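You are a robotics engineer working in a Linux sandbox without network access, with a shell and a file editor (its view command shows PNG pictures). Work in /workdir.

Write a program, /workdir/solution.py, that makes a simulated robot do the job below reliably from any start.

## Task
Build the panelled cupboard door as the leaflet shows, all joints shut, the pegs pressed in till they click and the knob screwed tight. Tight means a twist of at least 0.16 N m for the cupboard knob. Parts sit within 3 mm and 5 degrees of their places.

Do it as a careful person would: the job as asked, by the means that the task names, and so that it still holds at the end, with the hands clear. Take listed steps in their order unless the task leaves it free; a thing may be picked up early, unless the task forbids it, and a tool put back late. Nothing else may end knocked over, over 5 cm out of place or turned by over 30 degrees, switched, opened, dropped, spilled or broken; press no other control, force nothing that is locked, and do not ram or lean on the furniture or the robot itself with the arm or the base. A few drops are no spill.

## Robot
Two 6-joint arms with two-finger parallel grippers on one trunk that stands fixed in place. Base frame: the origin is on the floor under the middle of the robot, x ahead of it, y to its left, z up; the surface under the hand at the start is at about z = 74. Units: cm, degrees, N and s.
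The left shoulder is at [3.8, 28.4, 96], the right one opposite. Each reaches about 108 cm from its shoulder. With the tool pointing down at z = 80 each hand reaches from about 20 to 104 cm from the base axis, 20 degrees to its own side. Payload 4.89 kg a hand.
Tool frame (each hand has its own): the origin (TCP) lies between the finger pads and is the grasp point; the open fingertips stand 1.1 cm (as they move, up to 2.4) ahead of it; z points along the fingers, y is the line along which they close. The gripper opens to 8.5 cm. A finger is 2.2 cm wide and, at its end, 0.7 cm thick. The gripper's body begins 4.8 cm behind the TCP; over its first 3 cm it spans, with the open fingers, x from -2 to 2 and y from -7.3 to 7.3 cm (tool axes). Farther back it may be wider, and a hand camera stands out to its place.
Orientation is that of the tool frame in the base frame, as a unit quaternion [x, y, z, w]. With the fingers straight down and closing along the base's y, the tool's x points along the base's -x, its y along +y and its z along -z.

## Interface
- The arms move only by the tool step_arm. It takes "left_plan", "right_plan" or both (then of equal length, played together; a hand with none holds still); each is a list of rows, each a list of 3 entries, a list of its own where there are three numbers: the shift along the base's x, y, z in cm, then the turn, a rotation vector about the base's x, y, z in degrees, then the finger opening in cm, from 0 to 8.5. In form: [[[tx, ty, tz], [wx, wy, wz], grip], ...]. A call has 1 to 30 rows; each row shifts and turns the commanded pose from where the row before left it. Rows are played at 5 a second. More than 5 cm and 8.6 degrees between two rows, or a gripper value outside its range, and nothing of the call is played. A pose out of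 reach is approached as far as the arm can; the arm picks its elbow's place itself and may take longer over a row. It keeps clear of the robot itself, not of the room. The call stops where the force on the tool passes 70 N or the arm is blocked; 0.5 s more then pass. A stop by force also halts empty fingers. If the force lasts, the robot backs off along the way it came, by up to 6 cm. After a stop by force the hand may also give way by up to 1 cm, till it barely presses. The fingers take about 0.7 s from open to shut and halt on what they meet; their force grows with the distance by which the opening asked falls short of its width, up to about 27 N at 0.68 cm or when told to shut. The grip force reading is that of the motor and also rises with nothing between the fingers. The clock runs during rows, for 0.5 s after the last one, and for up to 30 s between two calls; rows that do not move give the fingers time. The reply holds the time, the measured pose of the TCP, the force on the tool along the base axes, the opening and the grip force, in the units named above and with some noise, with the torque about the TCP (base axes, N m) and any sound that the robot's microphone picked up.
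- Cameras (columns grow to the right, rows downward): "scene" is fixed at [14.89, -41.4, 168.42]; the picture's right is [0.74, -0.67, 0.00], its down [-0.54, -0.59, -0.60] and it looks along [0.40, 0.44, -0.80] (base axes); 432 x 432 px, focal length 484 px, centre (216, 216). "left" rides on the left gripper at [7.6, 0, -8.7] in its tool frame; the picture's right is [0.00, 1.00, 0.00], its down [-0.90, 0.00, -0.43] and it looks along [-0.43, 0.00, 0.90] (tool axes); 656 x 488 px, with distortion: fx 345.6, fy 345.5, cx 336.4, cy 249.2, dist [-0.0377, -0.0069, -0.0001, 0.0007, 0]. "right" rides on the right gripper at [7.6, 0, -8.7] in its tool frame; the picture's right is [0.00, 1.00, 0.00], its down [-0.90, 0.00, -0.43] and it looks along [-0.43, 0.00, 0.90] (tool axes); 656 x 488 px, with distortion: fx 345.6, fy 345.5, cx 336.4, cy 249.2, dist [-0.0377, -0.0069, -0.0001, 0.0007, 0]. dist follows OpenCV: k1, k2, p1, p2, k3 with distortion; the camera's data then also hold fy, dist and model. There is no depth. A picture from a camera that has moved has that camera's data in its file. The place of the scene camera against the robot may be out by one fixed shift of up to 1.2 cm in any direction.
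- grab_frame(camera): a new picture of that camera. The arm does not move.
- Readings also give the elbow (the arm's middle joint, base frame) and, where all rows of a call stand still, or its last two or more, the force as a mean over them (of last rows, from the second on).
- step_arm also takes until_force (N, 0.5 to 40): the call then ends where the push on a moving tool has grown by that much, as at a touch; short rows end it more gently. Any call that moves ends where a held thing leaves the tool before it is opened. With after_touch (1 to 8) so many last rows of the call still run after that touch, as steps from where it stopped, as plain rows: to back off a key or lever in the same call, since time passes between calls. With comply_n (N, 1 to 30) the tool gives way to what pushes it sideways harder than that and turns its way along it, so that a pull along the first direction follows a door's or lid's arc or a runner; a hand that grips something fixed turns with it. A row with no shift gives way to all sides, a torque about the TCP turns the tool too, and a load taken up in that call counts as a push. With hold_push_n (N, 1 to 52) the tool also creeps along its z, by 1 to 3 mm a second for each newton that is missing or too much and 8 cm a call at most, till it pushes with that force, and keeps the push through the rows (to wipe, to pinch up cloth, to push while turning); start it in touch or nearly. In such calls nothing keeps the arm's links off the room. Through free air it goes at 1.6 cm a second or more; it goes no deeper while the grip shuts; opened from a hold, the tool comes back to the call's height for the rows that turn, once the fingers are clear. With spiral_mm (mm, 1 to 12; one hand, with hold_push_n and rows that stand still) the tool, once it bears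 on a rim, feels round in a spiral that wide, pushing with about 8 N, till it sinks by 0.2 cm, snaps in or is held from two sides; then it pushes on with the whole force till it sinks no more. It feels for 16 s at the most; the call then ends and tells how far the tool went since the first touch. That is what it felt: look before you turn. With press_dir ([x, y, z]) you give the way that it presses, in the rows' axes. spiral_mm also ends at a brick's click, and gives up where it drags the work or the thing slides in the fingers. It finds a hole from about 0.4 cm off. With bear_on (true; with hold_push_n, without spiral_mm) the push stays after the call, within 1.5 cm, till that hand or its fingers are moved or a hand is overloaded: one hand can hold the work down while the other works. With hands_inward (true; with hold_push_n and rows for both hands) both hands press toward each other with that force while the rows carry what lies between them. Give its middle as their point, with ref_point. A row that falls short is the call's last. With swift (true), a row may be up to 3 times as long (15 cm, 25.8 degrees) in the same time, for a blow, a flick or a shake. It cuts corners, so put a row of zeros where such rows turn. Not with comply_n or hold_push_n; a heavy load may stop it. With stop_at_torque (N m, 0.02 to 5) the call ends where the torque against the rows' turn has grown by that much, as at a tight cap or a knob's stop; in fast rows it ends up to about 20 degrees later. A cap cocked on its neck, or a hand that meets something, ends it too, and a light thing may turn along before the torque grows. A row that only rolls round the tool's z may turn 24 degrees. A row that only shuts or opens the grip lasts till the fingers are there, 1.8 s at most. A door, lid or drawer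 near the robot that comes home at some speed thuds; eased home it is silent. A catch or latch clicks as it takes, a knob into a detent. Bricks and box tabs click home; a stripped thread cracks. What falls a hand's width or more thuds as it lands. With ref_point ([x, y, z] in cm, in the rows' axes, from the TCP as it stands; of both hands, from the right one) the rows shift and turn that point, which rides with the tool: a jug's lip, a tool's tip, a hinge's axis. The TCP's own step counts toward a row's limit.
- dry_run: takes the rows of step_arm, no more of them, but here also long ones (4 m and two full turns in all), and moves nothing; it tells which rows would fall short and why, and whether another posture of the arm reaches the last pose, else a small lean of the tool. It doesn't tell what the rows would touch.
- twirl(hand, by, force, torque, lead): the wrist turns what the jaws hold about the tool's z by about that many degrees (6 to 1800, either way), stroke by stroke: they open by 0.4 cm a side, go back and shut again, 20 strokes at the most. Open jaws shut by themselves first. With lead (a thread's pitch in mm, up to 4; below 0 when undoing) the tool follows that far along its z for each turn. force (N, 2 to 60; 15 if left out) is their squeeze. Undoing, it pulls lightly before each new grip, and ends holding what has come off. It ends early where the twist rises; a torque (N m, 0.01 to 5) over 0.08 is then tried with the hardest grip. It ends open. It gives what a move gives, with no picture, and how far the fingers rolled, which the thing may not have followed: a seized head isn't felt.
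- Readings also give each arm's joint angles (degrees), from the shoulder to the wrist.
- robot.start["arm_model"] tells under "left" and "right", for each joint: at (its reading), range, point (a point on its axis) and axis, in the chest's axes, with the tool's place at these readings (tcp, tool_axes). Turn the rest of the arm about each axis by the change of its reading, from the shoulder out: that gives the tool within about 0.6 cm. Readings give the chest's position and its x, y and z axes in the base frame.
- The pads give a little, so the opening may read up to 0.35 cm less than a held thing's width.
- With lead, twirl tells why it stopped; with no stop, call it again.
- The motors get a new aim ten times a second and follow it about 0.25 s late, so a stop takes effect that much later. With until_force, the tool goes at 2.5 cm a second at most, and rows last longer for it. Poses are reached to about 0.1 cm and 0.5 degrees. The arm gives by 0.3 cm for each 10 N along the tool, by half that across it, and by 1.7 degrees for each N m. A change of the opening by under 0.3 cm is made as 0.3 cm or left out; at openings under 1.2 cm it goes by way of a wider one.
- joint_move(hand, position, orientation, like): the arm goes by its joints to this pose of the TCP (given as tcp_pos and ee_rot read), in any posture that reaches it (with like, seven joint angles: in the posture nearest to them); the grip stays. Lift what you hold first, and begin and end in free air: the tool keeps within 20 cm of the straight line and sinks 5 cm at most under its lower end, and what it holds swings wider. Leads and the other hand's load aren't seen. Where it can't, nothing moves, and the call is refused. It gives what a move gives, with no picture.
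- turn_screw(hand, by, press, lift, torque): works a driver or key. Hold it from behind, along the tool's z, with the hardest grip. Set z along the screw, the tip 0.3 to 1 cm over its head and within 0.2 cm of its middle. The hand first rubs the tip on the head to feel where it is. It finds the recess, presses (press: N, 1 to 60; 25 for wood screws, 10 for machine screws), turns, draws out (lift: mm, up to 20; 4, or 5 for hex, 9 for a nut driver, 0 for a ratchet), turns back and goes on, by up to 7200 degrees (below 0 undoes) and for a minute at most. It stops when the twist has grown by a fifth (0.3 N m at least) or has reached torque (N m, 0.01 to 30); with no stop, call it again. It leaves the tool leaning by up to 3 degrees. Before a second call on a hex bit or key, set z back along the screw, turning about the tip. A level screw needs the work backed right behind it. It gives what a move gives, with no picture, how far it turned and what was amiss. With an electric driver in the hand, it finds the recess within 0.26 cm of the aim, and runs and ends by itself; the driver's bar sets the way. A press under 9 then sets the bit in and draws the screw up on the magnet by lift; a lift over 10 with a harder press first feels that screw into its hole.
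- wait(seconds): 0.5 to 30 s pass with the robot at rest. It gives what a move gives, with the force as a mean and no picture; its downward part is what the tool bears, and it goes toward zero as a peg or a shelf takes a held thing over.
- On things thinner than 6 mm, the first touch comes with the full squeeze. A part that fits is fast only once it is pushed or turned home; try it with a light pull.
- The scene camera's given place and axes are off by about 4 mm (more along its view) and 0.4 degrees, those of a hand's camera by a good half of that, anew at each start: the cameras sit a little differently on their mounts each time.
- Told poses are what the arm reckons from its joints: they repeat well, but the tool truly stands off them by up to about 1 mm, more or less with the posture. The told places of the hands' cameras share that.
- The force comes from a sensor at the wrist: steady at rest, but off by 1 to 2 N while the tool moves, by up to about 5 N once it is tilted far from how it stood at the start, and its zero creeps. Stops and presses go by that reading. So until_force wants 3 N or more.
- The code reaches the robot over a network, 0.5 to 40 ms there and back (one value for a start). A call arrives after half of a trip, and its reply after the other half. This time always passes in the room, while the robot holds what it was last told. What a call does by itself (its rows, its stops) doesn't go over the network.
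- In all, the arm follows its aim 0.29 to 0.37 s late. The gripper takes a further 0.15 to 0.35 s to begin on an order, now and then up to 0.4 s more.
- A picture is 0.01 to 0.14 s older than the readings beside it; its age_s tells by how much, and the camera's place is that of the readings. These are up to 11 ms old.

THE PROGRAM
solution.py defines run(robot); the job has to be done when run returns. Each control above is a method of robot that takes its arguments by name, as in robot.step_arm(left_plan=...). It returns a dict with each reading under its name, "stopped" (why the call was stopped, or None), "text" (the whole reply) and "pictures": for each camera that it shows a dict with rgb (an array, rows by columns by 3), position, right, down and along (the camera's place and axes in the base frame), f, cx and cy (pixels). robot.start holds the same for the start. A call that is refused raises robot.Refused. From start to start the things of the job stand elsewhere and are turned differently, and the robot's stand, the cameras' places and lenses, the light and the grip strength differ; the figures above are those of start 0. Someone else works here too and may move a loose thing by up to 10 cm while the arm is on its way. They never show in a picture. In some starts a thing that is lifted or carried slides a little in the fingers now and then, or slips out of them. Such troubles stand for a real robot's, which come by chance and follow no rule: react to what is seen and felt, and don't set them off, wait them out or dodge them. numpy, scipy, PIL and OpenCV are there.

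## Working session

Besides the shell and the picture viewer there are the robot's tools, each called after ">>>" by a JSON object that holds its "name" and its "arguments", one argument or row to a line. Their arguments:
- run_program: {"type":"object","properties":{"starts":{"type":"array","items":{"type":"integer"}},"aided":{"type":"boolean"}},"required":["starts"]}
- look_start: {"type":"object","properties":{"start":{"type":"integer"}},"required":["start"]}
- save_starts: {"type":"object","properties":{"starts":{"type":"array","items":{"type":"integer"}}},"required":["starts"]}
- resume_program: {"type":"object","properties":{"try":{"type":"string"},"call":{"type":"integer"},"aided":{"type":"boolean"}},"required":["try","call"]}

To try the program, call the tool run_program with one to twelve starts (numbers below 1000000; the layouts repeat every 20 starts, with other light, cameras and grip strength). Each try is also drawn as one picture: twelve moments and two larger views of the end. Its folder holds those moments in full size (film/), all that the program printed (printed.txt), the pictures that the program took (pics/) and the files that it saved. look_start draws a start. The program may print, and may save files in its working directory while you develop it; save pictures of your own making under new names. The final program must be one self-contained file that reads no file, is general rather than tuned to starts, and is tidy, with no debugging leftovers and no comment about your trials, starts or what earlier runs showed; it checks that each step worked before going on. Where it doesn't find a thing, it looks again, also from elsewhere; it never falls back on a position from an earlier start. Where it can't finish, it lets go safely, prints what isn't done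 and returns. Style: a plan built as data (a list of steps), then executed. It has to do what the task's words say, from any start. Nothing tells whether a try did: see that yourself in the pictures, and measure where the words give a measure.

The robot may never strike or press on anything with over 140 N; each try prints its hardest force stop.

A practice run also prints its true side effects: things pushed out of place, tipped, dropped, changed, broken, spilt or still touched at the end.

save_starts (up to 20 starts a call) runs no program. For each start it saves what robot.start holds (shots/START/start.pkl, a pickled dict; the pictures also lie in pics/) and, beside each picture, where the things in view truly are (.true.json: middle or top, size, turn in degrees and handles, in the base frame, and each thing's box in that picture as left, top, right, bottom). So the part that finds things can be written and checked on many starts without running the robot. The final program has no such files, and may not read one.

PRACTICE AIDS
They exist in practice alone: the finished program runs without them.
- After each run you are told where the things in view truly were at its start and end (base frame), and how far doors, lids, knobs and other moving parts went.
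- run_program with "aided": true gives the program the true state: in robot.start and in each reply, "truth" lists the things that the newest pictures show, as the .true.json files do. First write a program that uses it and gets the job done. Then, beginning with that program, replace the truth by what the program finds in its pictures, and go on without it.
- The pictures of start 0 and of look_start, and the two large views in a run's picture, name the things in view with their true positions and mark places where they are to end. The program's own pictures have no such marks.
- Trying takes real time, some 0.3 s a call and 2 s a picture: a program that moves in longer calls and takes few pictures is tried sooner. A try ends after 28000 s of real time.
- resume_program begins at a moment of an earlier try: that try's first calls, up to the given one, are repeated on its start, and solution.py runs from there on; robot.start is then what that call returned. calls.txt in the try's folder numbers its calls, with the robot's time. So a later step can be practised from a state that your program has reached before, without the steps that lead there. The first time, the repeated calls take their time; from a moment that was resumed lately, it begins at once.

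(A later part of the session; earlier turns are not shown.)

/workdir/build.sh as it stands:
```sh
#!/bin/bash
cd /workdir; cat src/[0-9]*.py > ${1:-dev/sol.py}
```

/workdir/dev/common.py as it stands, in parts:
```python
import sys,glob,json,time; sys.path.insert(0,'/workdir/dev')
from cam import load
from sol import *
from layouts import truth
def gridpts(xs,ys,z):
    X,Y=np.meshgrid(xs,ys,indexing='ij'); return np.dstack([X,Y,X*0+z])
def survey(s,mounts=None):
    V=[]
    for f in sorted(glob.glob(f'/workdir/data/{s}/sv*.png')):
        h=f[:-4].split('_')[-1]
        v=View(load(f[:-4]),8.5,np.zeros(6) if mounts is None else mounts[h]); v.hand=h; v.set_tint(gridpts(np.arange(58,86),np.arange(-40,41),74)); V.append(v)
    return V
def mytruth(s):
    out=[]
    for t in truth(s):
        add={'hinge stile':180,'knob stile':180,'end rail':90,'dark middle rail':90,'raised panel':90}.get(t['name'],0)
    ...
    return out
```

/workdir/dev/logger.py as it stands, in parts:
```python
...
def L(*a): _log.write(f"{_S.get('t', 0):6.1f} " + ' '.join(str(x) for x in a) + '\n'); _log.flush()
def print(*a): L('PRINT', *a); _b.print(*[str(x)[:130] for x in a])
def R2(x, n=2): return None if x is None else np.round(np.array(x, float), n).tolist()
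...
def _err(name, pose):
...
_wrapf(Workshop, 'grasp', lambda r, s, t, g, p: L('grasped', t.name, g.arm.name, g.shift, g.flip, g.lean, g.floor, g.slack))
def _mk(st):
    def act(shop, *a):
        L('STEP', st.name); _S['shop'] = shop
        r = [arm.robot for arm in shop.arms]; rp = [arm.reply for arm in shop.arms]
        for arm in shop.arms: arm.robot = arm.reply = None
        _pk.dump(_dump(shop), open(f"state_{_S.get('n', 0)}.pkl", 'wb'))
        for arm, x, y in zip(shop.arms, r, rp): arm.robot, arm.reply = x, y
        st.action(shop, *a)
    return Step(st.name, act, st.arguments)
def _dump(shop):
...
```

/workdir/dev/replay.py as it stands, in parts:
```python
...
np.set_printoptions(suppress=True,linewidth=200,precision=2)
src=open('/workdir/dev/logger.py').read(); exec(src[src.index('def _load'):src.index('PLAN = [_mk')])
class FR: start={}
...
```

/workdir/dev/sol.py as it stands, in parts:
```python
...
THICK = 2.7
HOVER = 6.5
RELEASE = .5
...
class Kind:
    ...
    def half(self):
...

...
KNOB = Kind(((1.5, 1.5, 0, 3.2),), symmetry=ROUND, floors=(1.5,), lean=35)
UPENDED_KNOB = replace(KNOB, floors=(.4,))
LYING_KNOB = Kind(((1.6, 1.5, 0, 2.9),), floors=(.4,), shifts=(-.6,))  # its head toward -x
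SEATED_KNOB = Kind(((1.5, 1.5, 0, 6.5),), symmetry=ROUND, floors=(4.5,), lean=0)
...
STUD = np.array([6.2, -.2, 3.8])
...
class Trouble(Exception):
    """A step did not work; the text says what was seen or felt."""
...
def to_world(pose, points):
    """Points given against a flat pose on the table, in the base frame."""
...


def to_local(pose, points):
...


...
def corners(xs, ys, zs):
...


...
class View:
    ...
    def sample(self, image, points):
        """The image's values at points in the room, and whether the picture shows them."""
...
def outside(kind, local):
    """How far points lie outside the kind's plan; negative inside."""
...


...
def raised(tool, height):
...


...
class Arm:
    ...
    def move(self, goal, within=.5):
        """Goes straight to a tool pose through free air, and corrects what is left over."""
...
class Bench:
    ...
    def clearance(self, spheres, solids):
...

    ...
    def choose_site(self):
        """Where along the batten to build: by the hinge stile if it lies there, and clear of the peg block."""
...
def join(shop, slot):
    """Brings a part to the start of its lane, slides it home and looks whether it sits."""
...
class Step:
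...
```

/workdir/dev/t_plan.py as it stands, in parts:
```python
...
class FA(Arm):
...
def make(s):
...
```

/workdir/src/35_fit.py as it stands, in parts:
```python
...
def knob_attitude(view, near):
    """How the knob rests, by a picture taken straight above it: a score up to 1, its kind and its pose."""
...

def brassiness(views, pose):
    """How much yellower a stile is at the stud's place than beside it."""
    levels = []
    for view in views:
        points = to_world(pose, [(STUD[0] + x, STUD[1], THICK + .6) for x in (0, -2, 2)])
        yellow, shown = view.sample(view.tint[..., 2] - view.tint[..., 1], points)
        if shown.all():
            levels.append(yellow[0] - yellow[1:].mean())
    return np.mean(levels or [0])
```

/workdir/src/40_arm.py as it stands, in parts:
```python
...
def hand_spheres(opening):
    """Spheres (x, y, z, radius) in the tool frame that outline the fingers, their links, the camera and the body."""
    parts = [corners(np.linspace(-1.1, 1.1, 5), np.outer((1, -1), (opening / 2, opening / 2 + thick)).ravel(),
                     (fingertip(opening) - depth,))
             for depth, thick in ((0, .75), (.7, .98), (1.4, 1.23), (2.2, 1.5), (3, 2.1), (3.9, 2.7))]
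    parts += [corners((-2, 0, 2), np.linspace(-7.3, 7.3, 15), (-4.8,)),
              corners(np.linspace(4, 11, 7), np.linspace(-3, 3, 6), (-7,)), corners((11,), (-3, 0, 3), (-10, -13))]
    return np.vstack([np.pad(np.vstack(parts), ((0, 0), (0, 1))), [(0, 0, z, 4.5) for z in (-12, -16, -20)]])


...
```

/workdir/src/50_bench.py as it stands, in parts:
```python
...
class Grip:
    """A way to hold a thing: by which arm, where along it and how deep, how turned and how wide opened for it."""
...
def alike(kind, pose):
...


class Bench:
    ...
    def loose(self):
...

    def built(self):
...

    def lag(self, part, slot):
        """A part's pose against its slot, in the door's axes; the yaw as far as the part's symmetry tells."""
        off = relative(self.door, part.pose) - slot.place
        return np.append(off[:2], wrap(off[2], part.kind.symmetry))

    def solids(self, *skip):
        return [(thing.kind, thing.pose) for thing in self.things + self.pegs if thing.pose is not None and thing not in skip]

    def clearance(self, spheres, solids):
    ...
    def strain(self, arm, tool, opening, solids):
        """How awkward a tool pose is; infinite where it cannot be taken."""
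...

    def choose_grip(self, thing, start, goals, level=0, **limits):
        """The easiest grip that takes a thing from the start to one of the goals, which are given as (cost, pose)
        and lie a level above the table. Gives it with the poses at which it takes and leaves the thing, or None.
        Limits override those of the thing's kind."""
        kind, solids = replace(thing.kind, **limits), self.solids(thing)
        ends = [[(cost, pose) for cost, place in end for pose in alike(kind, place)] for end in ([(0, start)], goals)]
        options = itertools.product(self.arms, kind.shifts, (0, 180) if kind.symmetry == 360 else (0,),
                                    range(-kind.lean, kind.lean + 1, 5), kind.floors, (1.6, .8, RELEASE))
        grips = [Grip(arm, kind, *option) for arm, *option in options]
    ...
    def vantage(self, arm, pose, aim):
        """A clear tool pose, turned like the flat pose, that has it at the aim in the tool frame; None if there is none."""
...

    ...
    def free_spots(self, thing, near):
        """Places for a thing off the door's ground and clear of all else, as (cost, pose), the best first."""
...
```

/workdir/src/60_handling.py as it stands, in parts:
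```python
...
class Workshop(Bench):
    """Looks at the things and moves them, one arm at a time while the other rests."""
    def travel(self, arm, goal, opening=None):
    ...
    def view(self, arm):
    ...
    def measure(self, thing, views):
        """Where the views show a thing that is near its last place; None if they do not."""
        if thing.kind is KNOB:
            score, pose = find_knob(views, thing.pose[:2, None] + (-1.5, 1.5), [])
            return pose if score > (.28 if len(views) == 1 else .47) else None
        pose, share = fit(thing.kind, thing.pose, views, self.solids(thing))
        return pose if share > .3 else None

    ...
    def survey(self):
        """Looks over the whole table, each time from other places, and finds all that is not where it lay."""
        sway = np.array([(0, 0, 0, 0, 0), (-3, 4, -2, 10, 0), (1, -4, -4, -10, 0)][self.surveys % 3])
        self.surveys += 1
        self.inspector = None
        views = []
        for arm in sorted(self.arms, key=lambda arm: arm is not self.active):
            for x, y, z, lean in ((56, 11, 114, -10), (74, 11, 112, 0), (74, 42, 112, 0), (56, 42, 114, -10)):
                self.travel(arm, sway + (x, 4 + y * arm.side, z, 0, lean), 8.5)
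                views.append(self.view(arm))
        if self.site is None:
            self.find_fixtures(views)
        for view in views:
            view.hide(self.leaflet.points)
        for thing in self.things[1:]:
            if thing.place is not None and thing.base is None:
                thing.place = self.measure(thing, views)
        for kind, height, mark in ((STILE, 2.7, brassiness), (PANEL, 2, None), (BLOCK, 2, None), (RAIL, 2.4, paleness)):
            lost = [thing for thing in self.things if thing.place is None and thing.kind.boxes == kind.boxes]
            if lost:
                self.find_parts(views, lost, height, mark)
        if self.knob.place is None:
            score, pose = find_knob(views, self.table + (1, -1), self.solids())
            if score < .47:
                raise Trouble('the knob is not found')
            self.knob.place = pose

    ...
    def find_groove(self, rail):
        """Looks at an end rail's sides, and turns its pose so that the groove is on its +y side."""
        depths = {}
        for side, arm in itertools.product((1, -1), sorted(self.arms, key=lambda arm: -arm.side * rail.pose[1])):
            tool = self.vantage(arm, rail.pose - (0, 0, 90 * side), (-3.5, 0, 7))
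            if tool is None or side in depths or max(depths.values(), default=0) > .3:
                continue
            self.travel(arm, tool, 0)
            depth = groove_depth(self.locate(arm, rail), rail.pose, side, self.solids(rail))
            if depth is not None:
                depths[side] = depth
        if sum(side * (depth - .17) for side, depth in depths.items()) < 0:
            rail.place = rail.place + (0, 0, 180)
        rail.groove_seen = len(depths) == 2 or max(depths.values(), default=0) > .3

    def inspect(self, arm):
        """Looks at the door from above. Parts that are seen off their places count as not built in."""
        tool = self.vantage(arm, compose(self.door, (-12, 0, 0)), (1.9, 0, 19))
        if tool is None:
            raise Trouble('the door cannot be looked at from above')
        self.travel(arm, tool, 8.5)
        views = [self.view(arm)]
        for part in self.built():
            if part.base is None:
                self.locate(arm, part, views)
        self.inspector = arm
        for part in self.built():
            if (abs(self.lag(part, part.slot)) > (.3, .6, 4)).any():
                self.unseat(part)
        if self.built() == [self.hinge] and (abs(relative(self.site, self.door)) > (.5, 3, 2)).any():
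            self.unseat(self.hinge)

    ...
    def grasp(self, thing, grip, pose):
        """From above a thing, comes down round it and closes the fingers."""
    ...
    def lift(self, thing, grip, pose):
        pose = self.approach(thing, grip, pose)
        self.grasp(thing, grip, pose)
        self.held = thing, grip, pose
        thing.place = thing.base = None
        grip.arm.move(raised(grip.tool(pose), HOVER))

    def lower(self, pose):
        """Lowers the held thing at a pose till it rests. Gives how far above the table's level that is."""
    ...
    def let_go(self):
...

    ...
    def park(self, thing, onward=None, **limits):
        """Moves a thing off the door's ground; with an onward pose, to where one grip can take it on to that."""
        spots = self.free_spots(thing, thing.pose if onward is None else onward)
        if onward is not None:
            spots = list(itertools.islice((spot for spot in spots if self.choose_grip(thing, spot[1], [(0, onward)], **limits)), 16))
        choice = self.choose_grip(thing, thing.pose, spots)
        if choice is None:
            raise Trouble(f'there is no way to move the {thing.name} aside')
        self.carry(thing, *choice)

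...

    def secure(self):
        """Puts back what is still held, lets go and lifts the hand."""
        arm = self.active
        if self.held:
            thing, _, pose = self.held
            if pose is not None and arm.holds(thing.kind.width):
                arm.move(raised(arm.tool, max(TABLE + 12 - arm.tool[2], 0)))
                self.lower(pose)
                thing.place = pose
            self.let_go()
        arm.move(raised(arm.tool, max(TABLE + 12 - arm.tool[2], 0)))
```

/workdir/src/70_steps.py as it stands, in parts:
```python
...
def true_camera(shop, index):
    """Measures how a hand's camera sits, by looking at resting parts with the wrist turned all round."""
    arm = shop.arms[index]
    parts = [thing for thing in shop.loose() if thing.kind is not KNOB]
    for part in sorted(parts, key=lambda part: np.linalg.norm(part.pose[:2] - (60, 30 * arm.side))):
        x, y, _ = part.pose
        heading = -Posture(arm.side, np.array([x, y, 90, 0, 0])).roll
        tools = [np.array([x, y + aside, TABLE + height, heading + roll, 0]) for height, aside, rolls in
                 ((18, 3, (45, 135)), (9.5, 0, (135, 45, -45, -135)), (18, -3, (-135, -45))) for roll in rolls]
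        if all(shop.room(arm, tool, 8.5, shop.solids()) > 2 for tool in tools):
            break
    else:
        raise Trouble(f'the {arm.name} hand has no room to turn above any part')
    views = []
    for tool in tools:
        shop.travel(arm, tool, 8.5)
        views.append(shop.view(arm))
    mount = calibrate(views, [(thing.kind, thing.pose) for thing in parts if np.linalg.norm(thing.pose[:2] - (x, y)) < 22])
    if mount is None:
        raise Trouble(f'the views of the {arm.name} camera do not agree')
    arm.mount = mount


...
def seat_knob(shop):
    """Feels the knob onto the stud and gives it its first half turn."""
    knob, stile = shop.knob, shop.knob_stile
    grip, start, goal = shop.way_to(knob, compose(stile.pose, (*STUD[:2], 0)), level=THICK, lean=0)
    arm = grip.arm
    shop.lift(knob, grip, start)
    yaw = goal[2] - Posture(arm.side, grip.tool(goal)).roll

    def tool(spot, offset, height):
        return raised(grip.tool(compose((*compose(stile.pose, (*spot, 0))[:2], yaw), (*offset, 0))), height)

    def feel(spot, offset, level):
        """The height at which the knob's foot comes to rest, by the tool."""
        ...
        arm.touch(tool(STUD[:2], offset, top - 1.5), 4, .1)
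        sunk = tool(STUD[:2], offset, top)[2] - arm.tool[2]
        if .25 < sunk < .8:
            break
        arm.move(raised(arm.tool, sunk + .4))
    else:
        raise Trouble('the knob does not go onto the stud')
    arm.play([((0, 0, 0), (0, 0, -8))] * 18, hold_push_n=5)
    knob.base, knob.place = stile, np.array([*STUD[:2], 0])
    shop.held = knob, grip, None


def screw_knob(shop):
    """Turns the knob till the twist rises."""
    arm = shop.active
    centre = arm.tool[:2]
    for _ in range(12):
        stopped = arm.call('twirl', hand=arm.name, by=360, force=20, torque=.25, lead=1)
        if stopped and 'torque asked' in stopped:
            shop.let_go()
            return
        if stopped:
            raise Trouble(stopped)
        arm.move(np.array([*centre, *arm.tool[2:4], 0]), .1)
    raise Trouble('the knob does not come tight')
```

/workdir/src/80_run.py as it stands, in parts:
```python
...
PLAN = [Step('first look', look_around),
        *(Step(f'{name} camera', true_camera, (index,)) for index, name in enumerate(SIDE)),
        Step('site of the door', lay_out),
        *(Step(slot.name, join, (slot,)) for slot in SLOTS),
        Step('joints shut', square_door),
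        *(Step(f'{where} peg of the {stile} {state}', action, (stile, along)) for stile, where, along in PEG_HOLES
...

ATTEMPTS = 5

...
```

```bash
cd /workdir && python3 - <<'E'
def sub(p, *pairs):
    s=open(p).read()
    for a,b in pairs:
        assert s.count(a)==1,(p,a,s.count(a))
        s=s.replace(a,b)
    open(p,'w').write(s)
sub('src/35_fit.py', ('''def brassiness(''','''def stud_is_bare(view, pose):
    """Whether the knob stile's wood shows round the stud."""
    points = to_world(pose, corners(STUD[0] + np.array([-.6, .6]), STUD[1] + np.array([-.6, .6]), (THICK,)))
    return np.median(view.sample(view.tint, points)[0][:, 1:].sum(1)) > .22


def brassiness('''))
sub('src/50_bench.py', ('''        return [(thing.kind, thing.pose) for thing in self.things + self.pegs if thing.pose is not None and thing not in skip]
''','''        """The resting things, as (kind, pose)."""
        skip += self.held[:1] if self.held else ()
        return [(thing.kind, thing.pose) for thing in self.things + self.pegs if thing.pose is not None and thing not in skip]
'''),
('''    def choose_grip(self''','''    def easiest(self, thing, grip, places):
        """The easiest of some places, given as (cost, pose), for a hand with that grip."""
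        solids = self.solids(thing)
        return min(((cost + self.strain(grip.arm, grip.tool(pose), grip.opening, solids), pose)
                    for cost, place in places for pose in alike(grip.kind, place)), key=lambda found: found[0], default=(np.inf, None))

    def choose_grip(self'''))
sub('src/60_handling.py',
("        if thing.kind is KNOB:\n            score","        if thing is self.knob:\n            score"),
("            if score < .47:\n                raise Trouble('the knob is not found')","            if score < .4:\n                raise Trouble('the knob is not found')"),
("        thing.place = thing.base = None\n",""),
('''        self.inspector = arm
''','''        self.inspector = arm
        if self.knob.base and stud_is_bare(views[0], self.knob_stile.pose):
            self.knob.kind, self.knob.base, self.knob.place = KNOB, None, None
            self.done -= {'knob set', 'knob tight'}
            raise Trouble('the knob is not on its stud')
'''),
('''        """Moves a thing off the door's ground; with an onward pose, to where one grip can take it on to that."""
''','''        """Moves a thing off the door's ground; with an onward pose, to where one grip can take it on to that."""
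        if thing is self.knob:
            self.right_knob()
'''),
('''    def secure(self):''','''    def right_knob(self):
        """Looks straight down on the knob, and turns it over till it stands on its foot."""
        knob = self.knob
        for _ in range(6):
            looks = ((arm, self.vantage(arm, np.append(knob.pose[:2], yaw), (7, 0, 8))) for yaw in (0, 45, -45, 90, -90, 135, -135)
                     for arm in sorted(self.arms, key=lambda arm: -arm.side * knob.pose[1]))
            arm, tool = next((look for look in looks if look[1] is not None), (None, None))
            if arm is None:
                raise Trouble('the knob cannot be looked at from above')
            self.travel(arm, tool, 8.5)
            score, kind, pose = knob_attitude(self.view(arm), knob.pose)
            if score < .3:
                raise Trouble('the knob is not seen where it lay')
            knob.kind, knob.place = kind, pose
            if kind is KNOB:
                return
            self.tip(knob, KNOB if kind is LYING_KNOB else LYING_KNOB)
        raise Trouble('the knob does not stand up')

    def tip(self, thing, after):
        """Takes a thing with the tool leaning one way and sets it down a quarter turn over, as the kind after.
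        Where it lies badly for that, only moves it to where it lies well."""
        kind, spots = thing.kind, self.free_spots(thing, thing.pose)
        takes = [Grip(arm, kind, kind.shifts[0], 0, 20, kind.floors[0], 1.6) for arm in self.arms]
        puts = [Grip(arm, after, 0, 0, -70, kind.half[0] - kind.shifts[0] - 1.25, RELEASE) for arm in self.arms]
        (cost, start), take, put = min(((self.easiest(thing, take, [(0, thing.pose)]), take, put) for take, put in zip(takes, puts)),
                                       key=lambda way: way[0][0] - way[1].arm.side * thing.pose[1] / 10)
        if cost == np.inf:
            spots = [spot for spot in spots if any(self.easiest(thing, take, [spot])[0] < np.inf for take in takes)]
            put, start, goal = self.choose_grip(thing, thing.pose, spots) or (None,) * 3
            take, cost = put, 0 if put else np.inf
        else:
            cost, goal = self.easiest(thing, put, spots)
        if cost == np.inf:
            raise Trouble(f'there is no room to turn the {thing.name} over')
        self.travel(take.arm, raised(take.tool(start), HOVER), take.opening)
        self.grasp(thing, take, start)
        take.arm.move(raised(take.tool(start), 2 * HOVER))
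        self.held = thing, put, goal
        self.lower(goal)
        thing.place = goal
        self.let_go()

    def secure(self):'''),
("""                self.lower(pose)
                thing.place = pose
""","""                self.lower(pose)
"""))
sub('src/70_steps.py',
("    parts = [thing for thing in shop.loose() if thing.kind is not KNOB]","    parts = [thing for thing in shop.loose() if thing is not shop.knob]"),
("    knob, stile = shop.knob, shop.knob_stile\n","    knob, stile = shop.knob, shop.knob_stile\n    shop.right_knob()\n"),
("    knob.base, knob.place = stile, np.array([*STUD[:2], 0])\n","    knob.kind, knob.base, knob.place = SEATED_KNOB, stile, np.array([*STUD[:2], 0])\n"),
('''    arm = shop.active
    centre = arm.tool[:2]
''','''    if not shop.held:
        choice = shop.choose_grip(shop.knob, shop.knob.pose, [(0, shop.knob.pose)])
        if choice is None:
            raise Trouble('no hand can take the knob on its stud')
        grip, pose, _ = choice
        shop.travel(grip.arm, raised(grip.tool(pose), HOVER), grip.opening)
        shop.grasp(shop.knob, grip, pose)
    arm = shop.active
    centre = arm.tool[:2]
'''))
E
sed -n '/STEP exp/,/lowered/p' runs/020_start0/log.txt | cut -c1-150
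```

```text
 110.4 STEP exp
 114.2   #70 approach l p[49.98, 52.06, 104.01] y0.1 l-0.1 F[-0.3, -0.8, 0.3] g8.52   
 117.9   #71 approach r p[91.84, -24.16, 84.37] y60.0 l5.1 F[0.4, -0.4, 0.2] g8.52   
 117.9   #72 pic right
 117.9 measure knob [91.9, -24.05, 0.0] -> [92.0, -24.1, 0.0] q0.50 err [0.1, 0.2] -0.0 tilt 0
 119.1   #73 grasp r p[91.98, -24.25, 82.98] y60.1 l5.2 F[0.1, 0.0, 0.8] g4.64   
 122.0   #74 grasp r p[91.84, -24.25, 77.88] y60.1 l5.2 F[0.2, -0.2, 0.1] g4.64 {'until_force': 6}  
 124.1   #75 grasp r p[91.83, -24.26, 77.9] y60.1 l5.0 F[0.0, -0.5, 1.8] g2.96   
 124.1 grasped knob right 0 0 5 1.5 1.6
 125.5   #76 lift r p[91.91, -24.21, 84.45] y60.1 l5.0 F[0.6, 0.2, 0.0] g2.96   
 126.8   #77 exp r p[91.91, -24.21, 84.45] y59.6 l4.9 F[0.4, 0.2, 0.0] g4.52   
 129.1   #78 exp r p[91.91, -24.21, 84.45] y59.6 l4.9 F[0.5, 0.1, -0.1] g4.52   
 129.1 LAY 11.80757153337439 [91.9, -24.3, 30.0] [85.83, -26.17, 270.0]
 131.1   #79 approach r p[91.22, -24.67, 84.36] y30.0 l25.0 F[0.7, 0.5, 0.9] g8.52   
 131.1   #80 pic right
 131.1 measure knob [91.9, -24.3, 0.0] -> [91.9, -24.05, 0.0] q0.54 err [-0.1, 0.15] -0.0 tilt 0
 132.9   #81 grasp r p[91.31, -24.44, 82.74] y30.0 l24.9 F[0.7, 0.6, 1.1] g4.64   
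 135.5   #82 grasp r p[91.34, -24.41, 77.76] y30.1 l25.0 F[0.8, 0.2, 1.4] g4.64 {'until_force': 6}  
 137.7   #83 grasp r p[91.33, -24.41, 77.76] y30.1 l25.0 F[0.6, 0.2, 1.5] g3.0   
 137.7 grasped knob right 0 0 25 1.2 1.6
 139.1   #84 lift r p[91.29, -24.39, 84.23] y30.0 l24.9 F[1.1, 0.6, 0.3] g3.0   
 140.6   #85 exp r p[91.21, -24.63, 90.84] y30.0 l24.9 F[0.3, 0.0, -0.2] g3.0   
 143.8   #86 lower r p[60.44, -24.7, 90.85] y30.1 l25.0 F[1.1, 0.5, 0.5] g3.0   
 148.8   #87 lower r p[60.43, -27.86, 85.98] y-90.1 l-65.0 F[0.0, 0.6, -0.1] g3.0   
 151.5   #88 lower r p[85.82, -27.72, 85.99] y-90.2 l-64.9 F[-0.3, 0.0, -0.2] g3.0   
 152.8   #89 lower r p[85.82, -27.74, 82.64] y-90.1 l-65.0 F[0.5, 0.1, -0.3] g3.0   
 155.6   #90 lower r p[85.84, -27.79, 77.92] y-90.1 l-64.9 F[-0.1, 0.0, -0.4] g3.0 {'until_force': 5} stopped in row 11 (right hand): FORCE 
 156.8   #91 lower r p[85.85, -27.82, 77.88] y-89.9 l-64.6 F[-1.6, 0.2, 2.2] g3.0 {'until_force': 4} stopped in row 3 (right hand): FORCE 
 158.3   #92 lower r p[85.89, -27.8, 77.72] y-89.9 l-63.8 F[-0.7, -0.9, 2.4] g3.0 {'until_force': 12} stopped in row 5 (right hand): FORCE 
 158.3 lowered 1.532878159964909
```

```bash
cd /workdir && cat > dev/ed.py <<'E'
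def sub(p, *pairs):
    p='/workdir/src/'+p; s=open(p).read()
    for a,b in pairs:
        assert s.count(a)==1,(p,a,s.count(a))
        s=s.replace(a,b)
    open(p,'w').write(s)
def span(p,a,b,new):
    p='/workdir/src/'+p; s=open(p).read(); i=s.index(a); j=s.index(b,i) if b else len(s)
    open(p,'w').write(s[:i]+new+s[j:])
E
cd dev && python3 - <<'E'
from ed import *
span('50_bench.py','    def easiest(','    def choose_grip(','''    def easiest(self, thing, grip, places):
        """Of places given as (cost, pose), the easiest for a hand with that grip; None where it can take none."""
        solids = self.solids(thing)
        options = [(cost + self.strain(grip.arm, grip.tool(pose), grip.opening, solids), pose)
                   for cost, place in places for pose in alike(grip.kind, place)]
        return min([(np.inf, None)] + options, key=lambda option: option[0])[1]

''')
sub('50_bench.py',('''    def lag(self''','''    def arms_near(self, thing):
        return sorted(self.arms, key=lambda arm: -arm.side * thing.pose[1])

    def lag(self'''))
sub('60_handling.py',("sorted(self.arms, key=lambda arm: -arm.side * rail.pose[1])","self.arms_near(rail)"))
span('60_handling.py','    def right_knob(','    def secure(','''    def look_down(self, thing):
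        """A picture from straight above a thing."""
        for height, yaw, arm in itertools.product((8, 14), (0, 45, -45, 90, -90, 135, -135), self.arms_near(thing)):
            tool = self.vantage(arm, np.append(thing.pose[:2], yaw), (7, 0, height))
            if tool is not None:
                self.travel(arm, tool, 8.5)
                return self.view(arm)
        raise Trouble(f'the {thing.name} cannot be looked at from above')

    def right_knob(self):
        """Looks how the knob rests, and turns it over till it stands on its foot."""
        knob = self.knob
        for _ in range(6):
            score, kind, pose = knob_attitude(self.look_down(knob), knob.pose)
            if score < .3:
                raise Trouble('the knob is not seen where it lay')
            knob.kind, knob.place = kind, pose
            if kind is KNOB:
                return
            self.tip(knob, KNOB if kind is LYING_KNOB else LYING_KNOB)
        raise Trouble('the knob does not stand up')

    def tip(self, thing, after):
        """Takes a thing with the tool leaning one way, and sets it down a quarter turn over, as the kind after.
        Where it lies badly for that, only moves it to where it lies well."""
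        kind, spots = thing.kind, self.free_spots(thing, thing.pose)
        takes = [Grip(arm, kind, kind.shifts[0], 0, 20, kind.floors[0], 1.6) for arm in self.arms_near(thing)]
        for take in takes:
            put = Grip(take.arm, after, 0, 0, take.lean - 90, kind.half[0] - take.shift - 1.25, RELEASE)
            start, goal = self.easiest(thing, take, [(0, thing.pose)]), self.easiest(thing, put, spots)
            if start is not None and goal is not None:
                break
        else:
            good = [spot for spot in spots if any(self.easiest(thing, take, [spot]) is not None for take in takes)]
            choice = self.choose_grip(thing, thing.pose, good)
            if choice is None:
                raise Trouble(f'there is no room to turn the {thing.name} over')
            (take, start, goal), put = choice, choice[0]
        self.travel(take.arm, raised(take.tool(start), HOVER), take.opening)
        self.grasp(thing, take, start)
        take.arm.move(raised(take.tool(start), 2 * HOVER))
        self.held = thing, put, goal
        self.lower(goal)
        thing.place = goal
        self.let_go()

''')
sub('40_arm.py',("for z in (-12, -16, -20)","for z in (-9.5, -12, -16, -20)"))
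span('80_run.py','ATTEMPTS = 5',None,'''ATTEMPTS = 6


def run(robot):
    shop = Workshop(robot)
    attempts = {step.name: 0 for step in PLAN}
    troubled = False
    while (left := [step for step in PLAN if step.name not in shop.done]) and attempts[left[0].name] < ATTEMPTS:
        step = left[0]
        try:
            if troubled:
                shop.take_stock()
                troubled = False
            else:
                step.action(shop, *step.arguments)
                shop.done.add(step.name)
                attempts[step.name] += 1
        except Exception as trouble:
            print(f'{step.name}: {trouble}')
            attempts[step.name] += 1
            troubled = True
    try:
        shop.secure()
        shop.travel(shop.active, shop.active.rest)
    except Trouble as trouble:
        print(f'standing clear: {trouble}')
    print('Not done: ' + ', '.join(step.name for step in left) if left else 'The door is built.')
''')
open('/workdir/src/60_handling.py','a').write('''
    def take_stock(self):
        """After a trouble, frees the hand and looks where everything now is."""
        self.secure()
        self.survey()
        if self.hinge.slot:
            self.inspect(self.active)
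''')
E
cd ..; ./build.sh; cat dev/t_plan.py | head -70
```

```text
from common import *
import sol,pickle,os
class FR: start={}
class FA(Arm):
    def __init__(s,robot,name):
        s.name,s.side=name,SIDE[name]; s.opening=8.5; s.clicks=0; s.rest=np.array([50,52*s.side,104,0,0.]); s._t=s.rest.copy(); s.mount=np.zeros(6)
    tool=property(lambda s:s._t.copy())
    def move(s,g,within=0):
        P=Posture(s.side,g)
        if not P.possible: LOG.append(f'!!impossible {s.name} {g.round(1)} {P.stretch:.1f} {P.roll:.0f}')
        s._t=np.array(g,float)
    def touch(s,g,f,pace=0):
        g=np.array(g,float); s.move(g); sh=SH[0]; s.clicks+=1
        fn=sys._getframe(1); L=fn.f_locals
        if fn.f_code.co_name=='seat_knob': s._t[2]+=1.05
        return False
    def jaws(s,o): s.opening=o
    def reading(s,n): return 0
    def holds(s,w): return True
    axes=property(lambda s:rotation(s._t))
    def play(s,*a,**k): return False
    def call(s,*a,**k): return 'torque asked'
sol.Arm=FA; SH=[0]; LOG=[]
class FW(Workshop):
    def view(s,arm): return None
    def measure(s,t,v): return t.pose
    def survey(s): pass
    def route(s,arm,goal,load):
        way=super().route(arm,goal,load); solids=s.solids()
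        g=min(s.room(arm,t,arm.opening,solids,load) for a,b in zip([arm.tool]+way,way) for t in arm.line(a,b,2)[1:])
        if g<1: LOG.append(f'!route {g:.1f}')
        return way
    def find_groove(s,rail):
        n=sum(any(s.vantage(arm, rail.pose - (0, 0, 90 * side), (-3.5, 0, 7)) is not None for arm in s.arms) for side in (1,-1))
        if n<2: LOG.append(f'groove{n}')
        rail.groove_seen=True
    def park(s,t,onward=None,**k):
        p=t.pose; super().park(t,onward,**k); LOG.append(f"<{'relay' if onward is not None else 'park'} {t.name} {np.hypot(*(p-t.pose)[:2]):.0f}>")
    def grasp(s,t,g,p):
        LOG.append(f"{g.arm.name[0].upper()}"+(f"l{g.lean}" if g.lean else '')+(f"s{g.shift}" if g.shift else '')+('h' if g.floor!=t.kind.floors[0] else ''))
        return super().grasp(t,g,p)
def fixtures(s):
    f=f'/workdir/data/fix{s}.pkl'
    if not os.path.exists(f):
        V=survey(s,pickle.load(open(f'/workdir/data/mount{s}.pkl','rb'))); b=find_batten(V); pickle.dump((fit(BATTEN,b,V)[0],find_table(V,b),find_leaflet(V,b)),open(f,'wb'))
    return pickle.load(open(f,'rb'))
def make(s):
    sh=FW(FR); SH[0]=sh; b,T,L=fixtures(s); sh.batten.place=b; sh.table=T; sh.leaflet=ConvexHull(L)
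    N={'dark middle rail':'dark rail','raised panel':'panel','joint peg block':'peg block','cupboard knob':'knob'}
    for n,p in mytruth(s):
        for t in sh.things:
            if t.name==N.get(n,n) and t.place is None: t.place=p*(1,1,n!='cupboard knob'); break
    return sh
if __name__=='__main__':
  for s in map(int,sys.argv[1:]):
    sh=make(s); LOG.clear(); t0=time.time(); sh.choose_site()
    try:
        for st in PLAN[4:]:
            if 'pressed' not in st.name and 'peg' not in st.name: LOG.append('|')
            st.action(sh,*st.arguments)
    except Trouble as e: LOG.append(f'TROUBLE {st.name}: {e}')
    print(s,f'bx{sh.batten.pose[0]:.0f} u{(sh.site-sh.batten.pose)[1]:.1f}',' '.join(LOG),f'{time.time()-t0:.0f}s',flush=True)
```

```bash
cd /workdir && python3 - <<'E'
p='dev/logger.py'; s=open(p).read()
s=s.replace("        st.action(shop, *a)\n","        try: st.action(shop, *a)\n        except Trouble: raise\n        except Exception: L(_tb.format_exc()); raise\n")
s=s.replace("def _mk(st):","_ka = knob_attitude\ndef knob_attitude(v, n):\n    r = _ka(v, n); L('attitude', R2(r[0]), {KNOB: 'up', LYING_KNOB: 'lying', UPENDED_KNOB: 'upended'}[r[1]], R2(r[2]), _err('knob', r[2])); return r\n_ts = Workshop.take_stock\ndef _take(s):\n    try: _ts(s)\n    except Trouble: raise\n    except Exception: L(_tb.format_exc()); raise\nWorkshop.take_stock = _take\ndef _mk(st):")
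open(p,'w').write(s)
p='dev/t_plan.py'; s=open(p).read()
s=s.replace("sol.Arm=FA; SH=[0]; LOG=[]","sol.Arm=FA; SH=[0]; LOG=[]\nsol.stud_is_bare=lambda *a:False\nsol.knob_attitude=lambda v,p:(1,KNOB,p)")
open(p,'w').write(s)
E
cat > dev/t_tip.py <<'E'
from t_plan import *
import t_plan
rng=np.random.default_rng(0)
for s in map(int,sys.argv[1:]):
  for rep in range(3):
    sh=make(s); sh.choose_site(); p0=sh.knob.pose.copy()
    if rep:
        sol.knob_attitude=lambda v,p:(1,KNOB,p)
        for st in PLAN[4:11]: st.action(sh,*st.arguments)
        p0=sh.knob.pose.copy()
    while True:
        p=p0+(*rng.uniform(-8,8,2),rng.uniform(0,360))
        if all(outside(k,to_local(q,np.array([*p[:2],74.])))>2.5 for k,q in sh.solids(sh.knob)) and (p[:2]>sh.table[:,0]+2).all() and (p[:2]<sh.table[:,1]-2).all() and sh.clearance(np.array([[*p[:2],75,2.]]),[])>0: break
    sh.knob.place=p; st8=[UPENDED_KNOB if rep==2 else LYING_KNOB]
    def att(v,p): return 1,st8[0],p
    sol.knob_attitude=att; LOG.clear(); t0=time.time()
    low=sh.lower
    def lower(goal):
        g=sh.held[1]; LOG.append(f'put{g.lean}@{goal.round(0)}')
        if g.lean==-70: st8[0]=g.kind
        r=low(goal)
        if g.kind is LYING_KNOB and g.lean==-70: pass
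        return r
    sh.lower=lower
    try: sh.right_knob()
    except Trouble as e: LOG.append(f'TROUBLE {e}')
    print(s,rep,p.round(0),' '.join(LOG),f'{time.time()-t0:.0f}s',flush=True)
E
export OMP_NUM_THREADS=1; (python3 dev/t_tip.py 0 1 2 3 4 5 6 7 8 9 > /tmp/o1 2>&1 &  python3 dev/t_tip.py 10 11 12 13 14 15 16 17 18 19 > /tmp/o2 2>&1; wait); cat /tmp/o1 /tmp/o2 | cut -c1-200
```

```text
0 0 [ 94. -28.  15.] Rl20s-0.6 put-70@[ 81. -29. 450.] 1s
0 1 [ 98. -32. 263.] !route -inf Rl-15s-0.6 !!impossible right [ 97.6 -31.6  89.9 -97.3 -15. ] 81.8 -92 put-15@[ 75. -29.   0.] Rl20s-0.6 put-70@[ 75. -29. 300.] 2s
0 2 [ 89. -26.  10.] !route 0.8 R put0@[ 75. -29.   0.] R put0@[ 75. -29.   0.] R put0@[ 75. -29.   0.] R put0@[ 75. -29.   0.] R put0@[ 75. -29.   0.] R put0@[ 75. -29.   0.] TROUBLE the knob does no
1 0 [ 56. -20. 233.] Rl20s-0.6 put-70@[ 56. -20.   0.] 1s
1 1 [ 64. -24. 359.] Rl20s-0.6 put-70@[ 64. -24. 330.] 1s
1 2 [ 70. -20. 234.] R put0@[ 70. -20.  15.] R put0@[ 70. -20.  15.] R put0@[ 70. -20.  15.] R put0@[ 70. -20.  15.] R put0@[ 70. -20.  15.] R put0@[ 70. -20.  15.] TROUBLE the knob does not stand up 
2 0 [ 49. -11.  49.] Rl20s-0.6 put-70@[ 61. -23.  90.] 1s
2 1 [ 61. -17. 336.] TROUBLE there is no room to turn the knob over 1s
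2 2 [ 59. -22. 116.] R put0@[ 58. -23.   0.] R put0@[ 58. -23.   0.] R put0@[ 58. -23.   0.] R put0@[ 58. -23.   0.] R put0@[ 58. -23.   0.] R put0@[ 58. -23.   0.] TROUBLE the knob does not stand up 
3 0 [ 52. -29. 141.] Rl20s-0.6 put-70@[ 53. -29.  90.] 1s
3 1 [ 57. -31. 224.] Rl20s-0.6 put-70@[ 57. -30. 330.] 1s
3 2 [ 56. -31.  19.] R put0@[ 56. -30.   0.] R put0@[ 56. -30.   0.] R put0@[ 56. -30.   0.] R put0@[ 56. -30.   0.] R put0@[ 56. -30.   0.] R put0@[ 56. -30.   0.] TROUBLE the knob does not stand up 
4 0 [ 52. -22.  33.] Rl20s-0.6 put-70@[ 53. -23.  60.] 1s
4 1 [ 55. -21. 242.] Rl20s-0.6 put-70@[ 54. -20. 315.] 1s
4 2 [ 53. -10. 180.] R put0@[ 53. -14.  15.] R put0@[ 53. -14.  15.] R put0@[ 53. -14.  15.] R put0@[ 53. -14.  15.] R put0@[ 53. -14.  15.] R put0@[ 53. -14.  15.] TROUBLE the knob does not stand up 
5 0 [ 83. -29. 273.] !route 0.8 Rl10s-0.6 put10@[ 74. -33. 195.] Rs-0.6 put0@[ 74. -33. 195.] Rs-0.6 put0@[ 74. -33. 195.] Rs-0.6 put0@[ 74. -33. 195.] Rs-0.6 put0@[ 74. -33. 195.] Rs-0.6 put0@[ 74. -
5 1 [ 76. -28. 283.] !route -0.1 Rl-15s-0.6 put-15@[ 74. -32.   0.] Rl20s-0.6 put-70@[ 74. -32. 300.] 2s
5 2 [ 83. -35. 262.] R put0@[ 74. -35.   0.] R put0@[ 74. -35.   0.] R put0@[ 74. -35.   0.] R put0@[ 74. -35.   0.] R put0@[ 74. -35.   0.] R put0@[ 74. -35.   0.] TROUBLE the knob does not stand up 
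6 0 [71. 20.  5.] Ll20s-0.6 put-70@[ 71.  33. 105.] 1s
6 1 [ 71.  40. 345.] Ll20s-0.6 put-70@[71. 40. 60.] 1s
6 2 [ 59.  40. 320.] Ll20 put-70@[57. 37.  0.] Ll20s-0.6 put-70@[57. 37. 15.] 1s
7 0 [76. -3. 84.] Rl5s-0.6 put5@[ 73. -18.   0.] Rl20s-0.6 put-70@[ 73. -18. 105.] 2s
7 1 [ 73. -19. 350.] Rl20s-0.6 put-70@[ 73. -19. 270.] 1s
7 2 [ 65. -14. 236.] R put0@[ 65. -18.  15.] R put0@[ 65. -18.  15.] R put0@[ 65. -18.  15.] R put0@[ 65. -18.  15.] R put0@[ 65. -18.  15.] R put0@[ 65. -18.  15.] TROUBLE the knob does not stand up 
8 0 [ 54. -11. 334.] Rl20s-0.6 put-70@[ 66. -21.  75.] 1s
8 1 [ 47. -22. 363.] Rl20s-0.6 put-70@[ 46. -22. 315.] 1s
8 2 [ 50. -25. 102.] R put0@[ 51. -25.   0.] R put0@[ 51. -25.   0.] R put0@[ 51. -25.   0.] R put0@[ 51. -25.   0.] R put0@[ 51. -25.   0.] R put0@[ 51. -25.   0.] TROUBLE the knob does not stand up 
9 0 [ 73.   1. 226.] Ll20s-0.6 put-70@[ 61. -17. 225.] 1s
9 1 [ 82. -30. 199.] Rl20s-0.6 put-70@[ 74. -29. 300.] 1s
9 2 [ 79. -29. 299.] R put0@[ 74. -29.   0.] R put0@[ 74. -29.   0.] R put0@[ 74. -29.   0.] R put0@[ 74. -29.   0.] R put0@[ 74. -29.   0.] R put0@[ 74. -29.   0.] TROUBLE the knob does not stand up 
10 0 [ 55. -27.  15.] Rl20s-0.6 put-70@[ 54. -26.  90.] 1s
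10 1 [ 45. -18. 329.] Rl20s-0.6 put-70@[ 46. -20.  75.] 1s
10 2 [ 55. -19. 196.] R put0@[ 55. -20.  15.] R put0@[ 55. -20.  15.] R put0@[ 55. -20.  15.] R put0@[ 55. -20.  15.] R put0@[ 55. -20.  15.] R put0@[ 55. -20.  15.] TROUBLE the knob does not stand up
11 0 [ 60.  -4. 195.] Ll20s-0.6 put-70@[ 66.  16. 270.] 1s
11 1 [62. 14. 40.] Ll20s-0.6 put-70@[63. 16. 30.] 1s
11 2 [ 60.  18. 263.] Ll20 put-70@[63. 22.  0.] Ll20s-0.6 put-70@[63. 22. 15.] 1s
12 0 [ 78.  -6. 359.] Rl20s-0.6 put-70@[ 75. -19.  90.] 1s
12 1 [ 73. -18. 116.] Rl20s-0.6 put-70@[ 72. -21. 270.] 1s
12 2 [ 73. -25. 162.] R put0@[ 72. -25.   0.] R put0@[ 72. -25.   0.] R put0@[ 72. -25.   0.] R put0@[ 72. -25.   0.] R put0@[ 72. -25.   0.] R put0@[ 72. -25.   0.] TROUBLE the knob does not stand up
13 0 [ 64. -17.  19.] Rl20s-0.6 put-70@[ 59. -36. 285.] 1s
13 1 [ 68. -33.  33.] Rl20s-0.6 put-70@[ 68. -33. 270.] 1s
13 2 [ 70. -32. 242.] R put0@[ 69. -32.   0.] R put0@[ 69. -32.   0.] R put0@[ 69. -32.   0.] R put0@[ 69. -32.   0.] R put0@[ 69. -32.   0.] R put0@[ 69. -32.   0.] TROUBLE the knob does not stand up
14 0 [ 69.  -4. 334.] Rl20s-0.6 put-70@[ 59. -33. 270.] 1s
14 1 [ 62. -27. 180.] Rs-0.6 put0@[ 62. -27. 165.] Rl20s-0.6 put-70@[ 62. -27. 285.] 2s
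14 2 [ 62. -33. 358.] Rl20 put-70@[ 60. -36.   0.] Rl20s-0.6 put-70@[ 60. -36. 345.] 1s
15 0 [103. -20. 283.] TROUBLE there is no room to turn the knob over 1s
15 1 [104. -21. 335.] TROUBLE there is no room to turn the knob over 1s
15 2 [107. -20. 334.] TROUBLE the knob cannot be looked at from above 0s
16 0 [ 55. -15.  24.] Rl20s-0.6 put-70@[ 56. -23.  75.] 1s
16 1 [ 60. -22. 348.] Rl20s-0.6 put-70@[ 59. -23. 315.] 1s
16 2 [ 63. -24.  87.] R put0@[ 64. -25.   0.] R put0@[ 64. -25.   0.] R put0@[ 64. -25.   0.] R put0@[ 64. -25.   0.] R put0@[ 64. -25.   0.] R put0@[ 64. -25.   0.] TROUBLE the knob does not stand up
17 0 [ 60. -25. 199.] Rl20s-0.6 put-70@[ 57. -23. 240.] 1s
17 1 [ 62. -21. 226.] Rl20s-0.6 put-70@[ 59. -22. 285.] 1s
17 2 [ 65. -20.  52.] R put0@[ 65. -22.   0.] R put0@[ 65. -22.   0.] R put0@[ 65. -22.   0.] R put0@[ 65. -22.   0.] R put0@[ 65. -22.   0.] R put0@[ 65. -22.   0.] TROUBLE the knob does not stand up
18 0 [ 82. -23.  16.] !route 0.0 Rl25s-0.6 put25@[ 67. -21.   0.] Rl20s-0.6 put-70@[ 67. -21.  75.] 2s
18 1 [ 88. -31. 299.] Rs-0.6 put0@[ 75. -40. 195.] Rl20s-0.6 put-70@[ 75. -40. 285.] 2s
18 2 [ 86. -33. 253.] R put0@[ 75. -40. 345.] R put0@[ 75. -40. 345.] R put0@[ 75. -40. 345.] R put0@[ 75. -40. 345.] R put0@[ 75. -40. 345.] R put0@[ 75. -40. 345.] TROUBLE the knob does not stand up
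19 0 [112. -42. 311.] TROUBLE the knob cannot be looked at from above 0s
19 1 [ 98. -38. 155.] Rl10s-0.6 put10@[ 75. -43. 150.] Rl20s-0.6 put-70@[ 75. -43. 285.] 2s
19 2 [102. -39. 311.] !route -inf Rl15 put15@[ 75. -43. 345.] R put0@[ 75. -43. 345.] R put0@[ 75. -43. 345.] R put0@[ 75. -43. 345.] R put0@[ 75. -43. 345.] R put0@[ 75. -43. 345.] TROUBLE the knob d
```

```bash
cd /workdir/dev && python3 - <<'E'
from ed import *
span('50_bench.py','    def easiest(','    def choose_grip(','''    def easiest(self, thing, grip, poses):
        """Of some poses of a thing, the easiest for a hand with that grip; None where it can take none."""
        solids = self.solids(thing)
        options = [(self.strain(grip.arm, grip.tool(pose), grip.opening, solids), pose) for pose in poses]
        return min([(np.inf, None)] + options, key=lambda option: option[0])[1]

''')
span('60_handling.py','    def tip(','    def secure(','''    def tip_knob(self, after):
        """Takes the knob with the tool leaning one way, and sets it down a quarter turn over, as the kind after.
        Where it lies badly for that, only moves it to where it lies well."""
        knob, kind = self.knob, self.knob.kind
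        spots = [pose for near in (knob.pose, *corners((50, 65), (-40, -25, 25, 40), (0,)))
                 for _, spot in self.free_spots(knob, near)[:1] for pose in alike(KNOB, spot)]
        takes = [Grip(arm, kind, kind.shifts[0], 0, 20, kind.floors[0], 1.6) for arm in self.arms_near(knob)]
        for take in takes:
            put = Grip(take.arm, after, 0, 0, take.lean - 90, kind.half[0] - take.shift - 1.25, RELEASE)
            start, goal = self.easiest(knob, take, alike(kind, knob.pose)), self.easiest(knob, put, spots)
            if start is not None and goal is not None:
                break
        else:
            good = [self.easiest(knob, take, spots) for take in takes]
            choice = self.choose_grip(knob, knob.pose, [(0, spot) for spot in good if spot is not None])
            if choice is None:
                raise Trouble('there is no room to turn the knob over')
            (take, start, goal), put = choice, choice[0]
        self.travel(take.arm, raised(take.tool(start), HOVER), take.opening)
        self.grasp(knob, take, start)
        take.arm.move(raised(take.tool(start), 2 * HOVER))
        self.held = knob, put, goal
        self.lower(goal)
        knob.place = goal
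        self.let_go()

''')
sub('60_handling.py',("self.tip(knob, KNOB if","self.tip_knob(KNOB if"))
E
cd ..; ./build.sh; export OMP_NUM_THREADS=1; (python3 dev/t_tip.py 0 1 2 3 4 5 6 7 8 9 > /tmp/o1 2>&1 &  python3 dev/t_tip.py 10 11 12 13 14 15 16 17 18 19 > /tmp/o2 2>&1; wait); cat /tmp/o1 /tmp/o2 | grep -E 'TROUBLE|!|Error' | cut -c1-200; tail -4 /tmp/o1
```

```text
0 1 [ 98. -32. 263.] !route -inf Rl-15s-0.6 !!impossible right [ 97.6 -31.6  89.9 -97.3 -15. ] 81.8 -92 put-15@[ 75. -32.   0.] Rl20s-0.6 put-70@[ 51. -38. 345.] 1s
0 2 [ 89. -26.  10.] !route 0.2 Rl20 put-70@[ 51. -38. 345.] Rl20s-0.6 put-70@[ 51. -38. 345.] 1s
2 1 [ 61. -17. 336.] TROUBLE there is no room to turn the knob over 1s
5 0 [ 83. -29. 273.] TROUBLE there is no room to turn the knob over 1s
5 1 [ 76. -28. 283.] !route -0.1 Rl-15s-0.6 put-15@[ 50. -41. 345.] Rl20s-0.6 put-70@[ 50. -41. 330.] 1s
15 0 [103. -20. 283.] TROUBLE there is no room to turn the knob over 1s
15 1 [104. -21. 335.] TROUBLE there is no room to turn the knob over 1s
15 2 [107. -20. 334.] TROUBLE the knob cannot be looked at from above 0s
18 0 [ 82. -23.  16.] !route 0.0 Rl25s-0.6 put25@[ 48. -40. 345.] Rl20s-0.6 put-70@[ 60. -21.  45.] 1s
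19 0 [112. -42. 311.] TROUBLE the knob cannot be looked at from above 0s
19 2 [102. -39. 311.] !route -inf Rl20 put-70@[ 61. -40. 330.] Rl20s-0.6 put-70@[ 61. -40. 330.] 1s
8 2 [ 50. -25. 102.] Rl20 put-70@[ 49. -40. 345.] Rl20s-0.6 put-70@[ 49. -40. 345.] 1s
9 0 [ 73.   1. 226.] Ll20s-0.6 put-70@[56. 45. 30.] 0s
9 1 [ 82. -30. 199.] Rl20s-0.6 put-70@[ 56. -38. 345.] 0s
9 2 [ 79. -29. 299.] Rl20 put-70@[ 56. -38. 345.] Rl20s-0.6 put-70@[ 56. -38. 345.] 1s
```

```bash
cd /workdir/dev && python3 - <<'E'
from ed import *
sub('60_handling.py',('''            good = [self.easiest(knob, take, spots) for take in takes]
            choice = self.choose_grip(knob, knob.pose, [(0, spot) for spot in good if spot is not None])
''','''            good = [(0, spot) for spot in spots if any(self.easiest(knob, take, [spot]) is not None for take in takes)]
            choice = self.choose_grip(knob, knob.pose, good)
'''))
E
cat > exp_tip.py <<'E'

def upset(shop):
    knob = shop.knob
    shop.right_knob()
    knob.kind = UPENDED_KNOB; shop.tip_knob(LYING_KNOB); knob.kind = LYING_KNOB
    if int(abs(shop.batten.pose[0]) * 1000) % 3:
        shop.tip_knob(KNOB)
    knob.place = None; shop.survey(); L('knob', R2(knob.pose), _S['share'], _err('knob', knob.pose))
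def exp(shop):
    shop.right_knob()
PLAN = PLAN[:4] + [_mk(Step('upset', upset)), _mk(Step('exp', exp))]
E
cd ..; ./build.sh; export OMP_NUM_THREADS=1; python3 dev/t_tip.py 2 5 | cut -c1-200;  cat dev/sol.py dev/logger.py dev/exp_tip.py > solution.py
```

```text
2 0 [ 48. -13.  15.] Rl20s-0.6 put-70@[ 61. -23.  90.] 0s
2 1 [ 53. -18. 329.] TROUBLE there is no room to turn the knob over 1s
2 2 [ 63. -20. 196.] Rl20 put-70@[ 50. -40. 345.] Rl20s-0.6 put-70@[ 50. -40. 345.] 1s
5 0 [ 81. -36. 263.] Rs-0.6 put0@[ 67. -26. 165.] Rl20s-0.6 put-70@[ 46. -39. 210.] 1s
5 1 [ 70. -23. 195.] Rs-0.6 put0@[ 50. -26. 180.] Ll20s-0.6 put-70@[50. 40. 15.] 1s
5 2 [ 72. -30.  10.] Rl20 put-70@[ 50. -41. 330.] Rl20s-0.6 put-70@[ 50. -41. 330.] 1s
```

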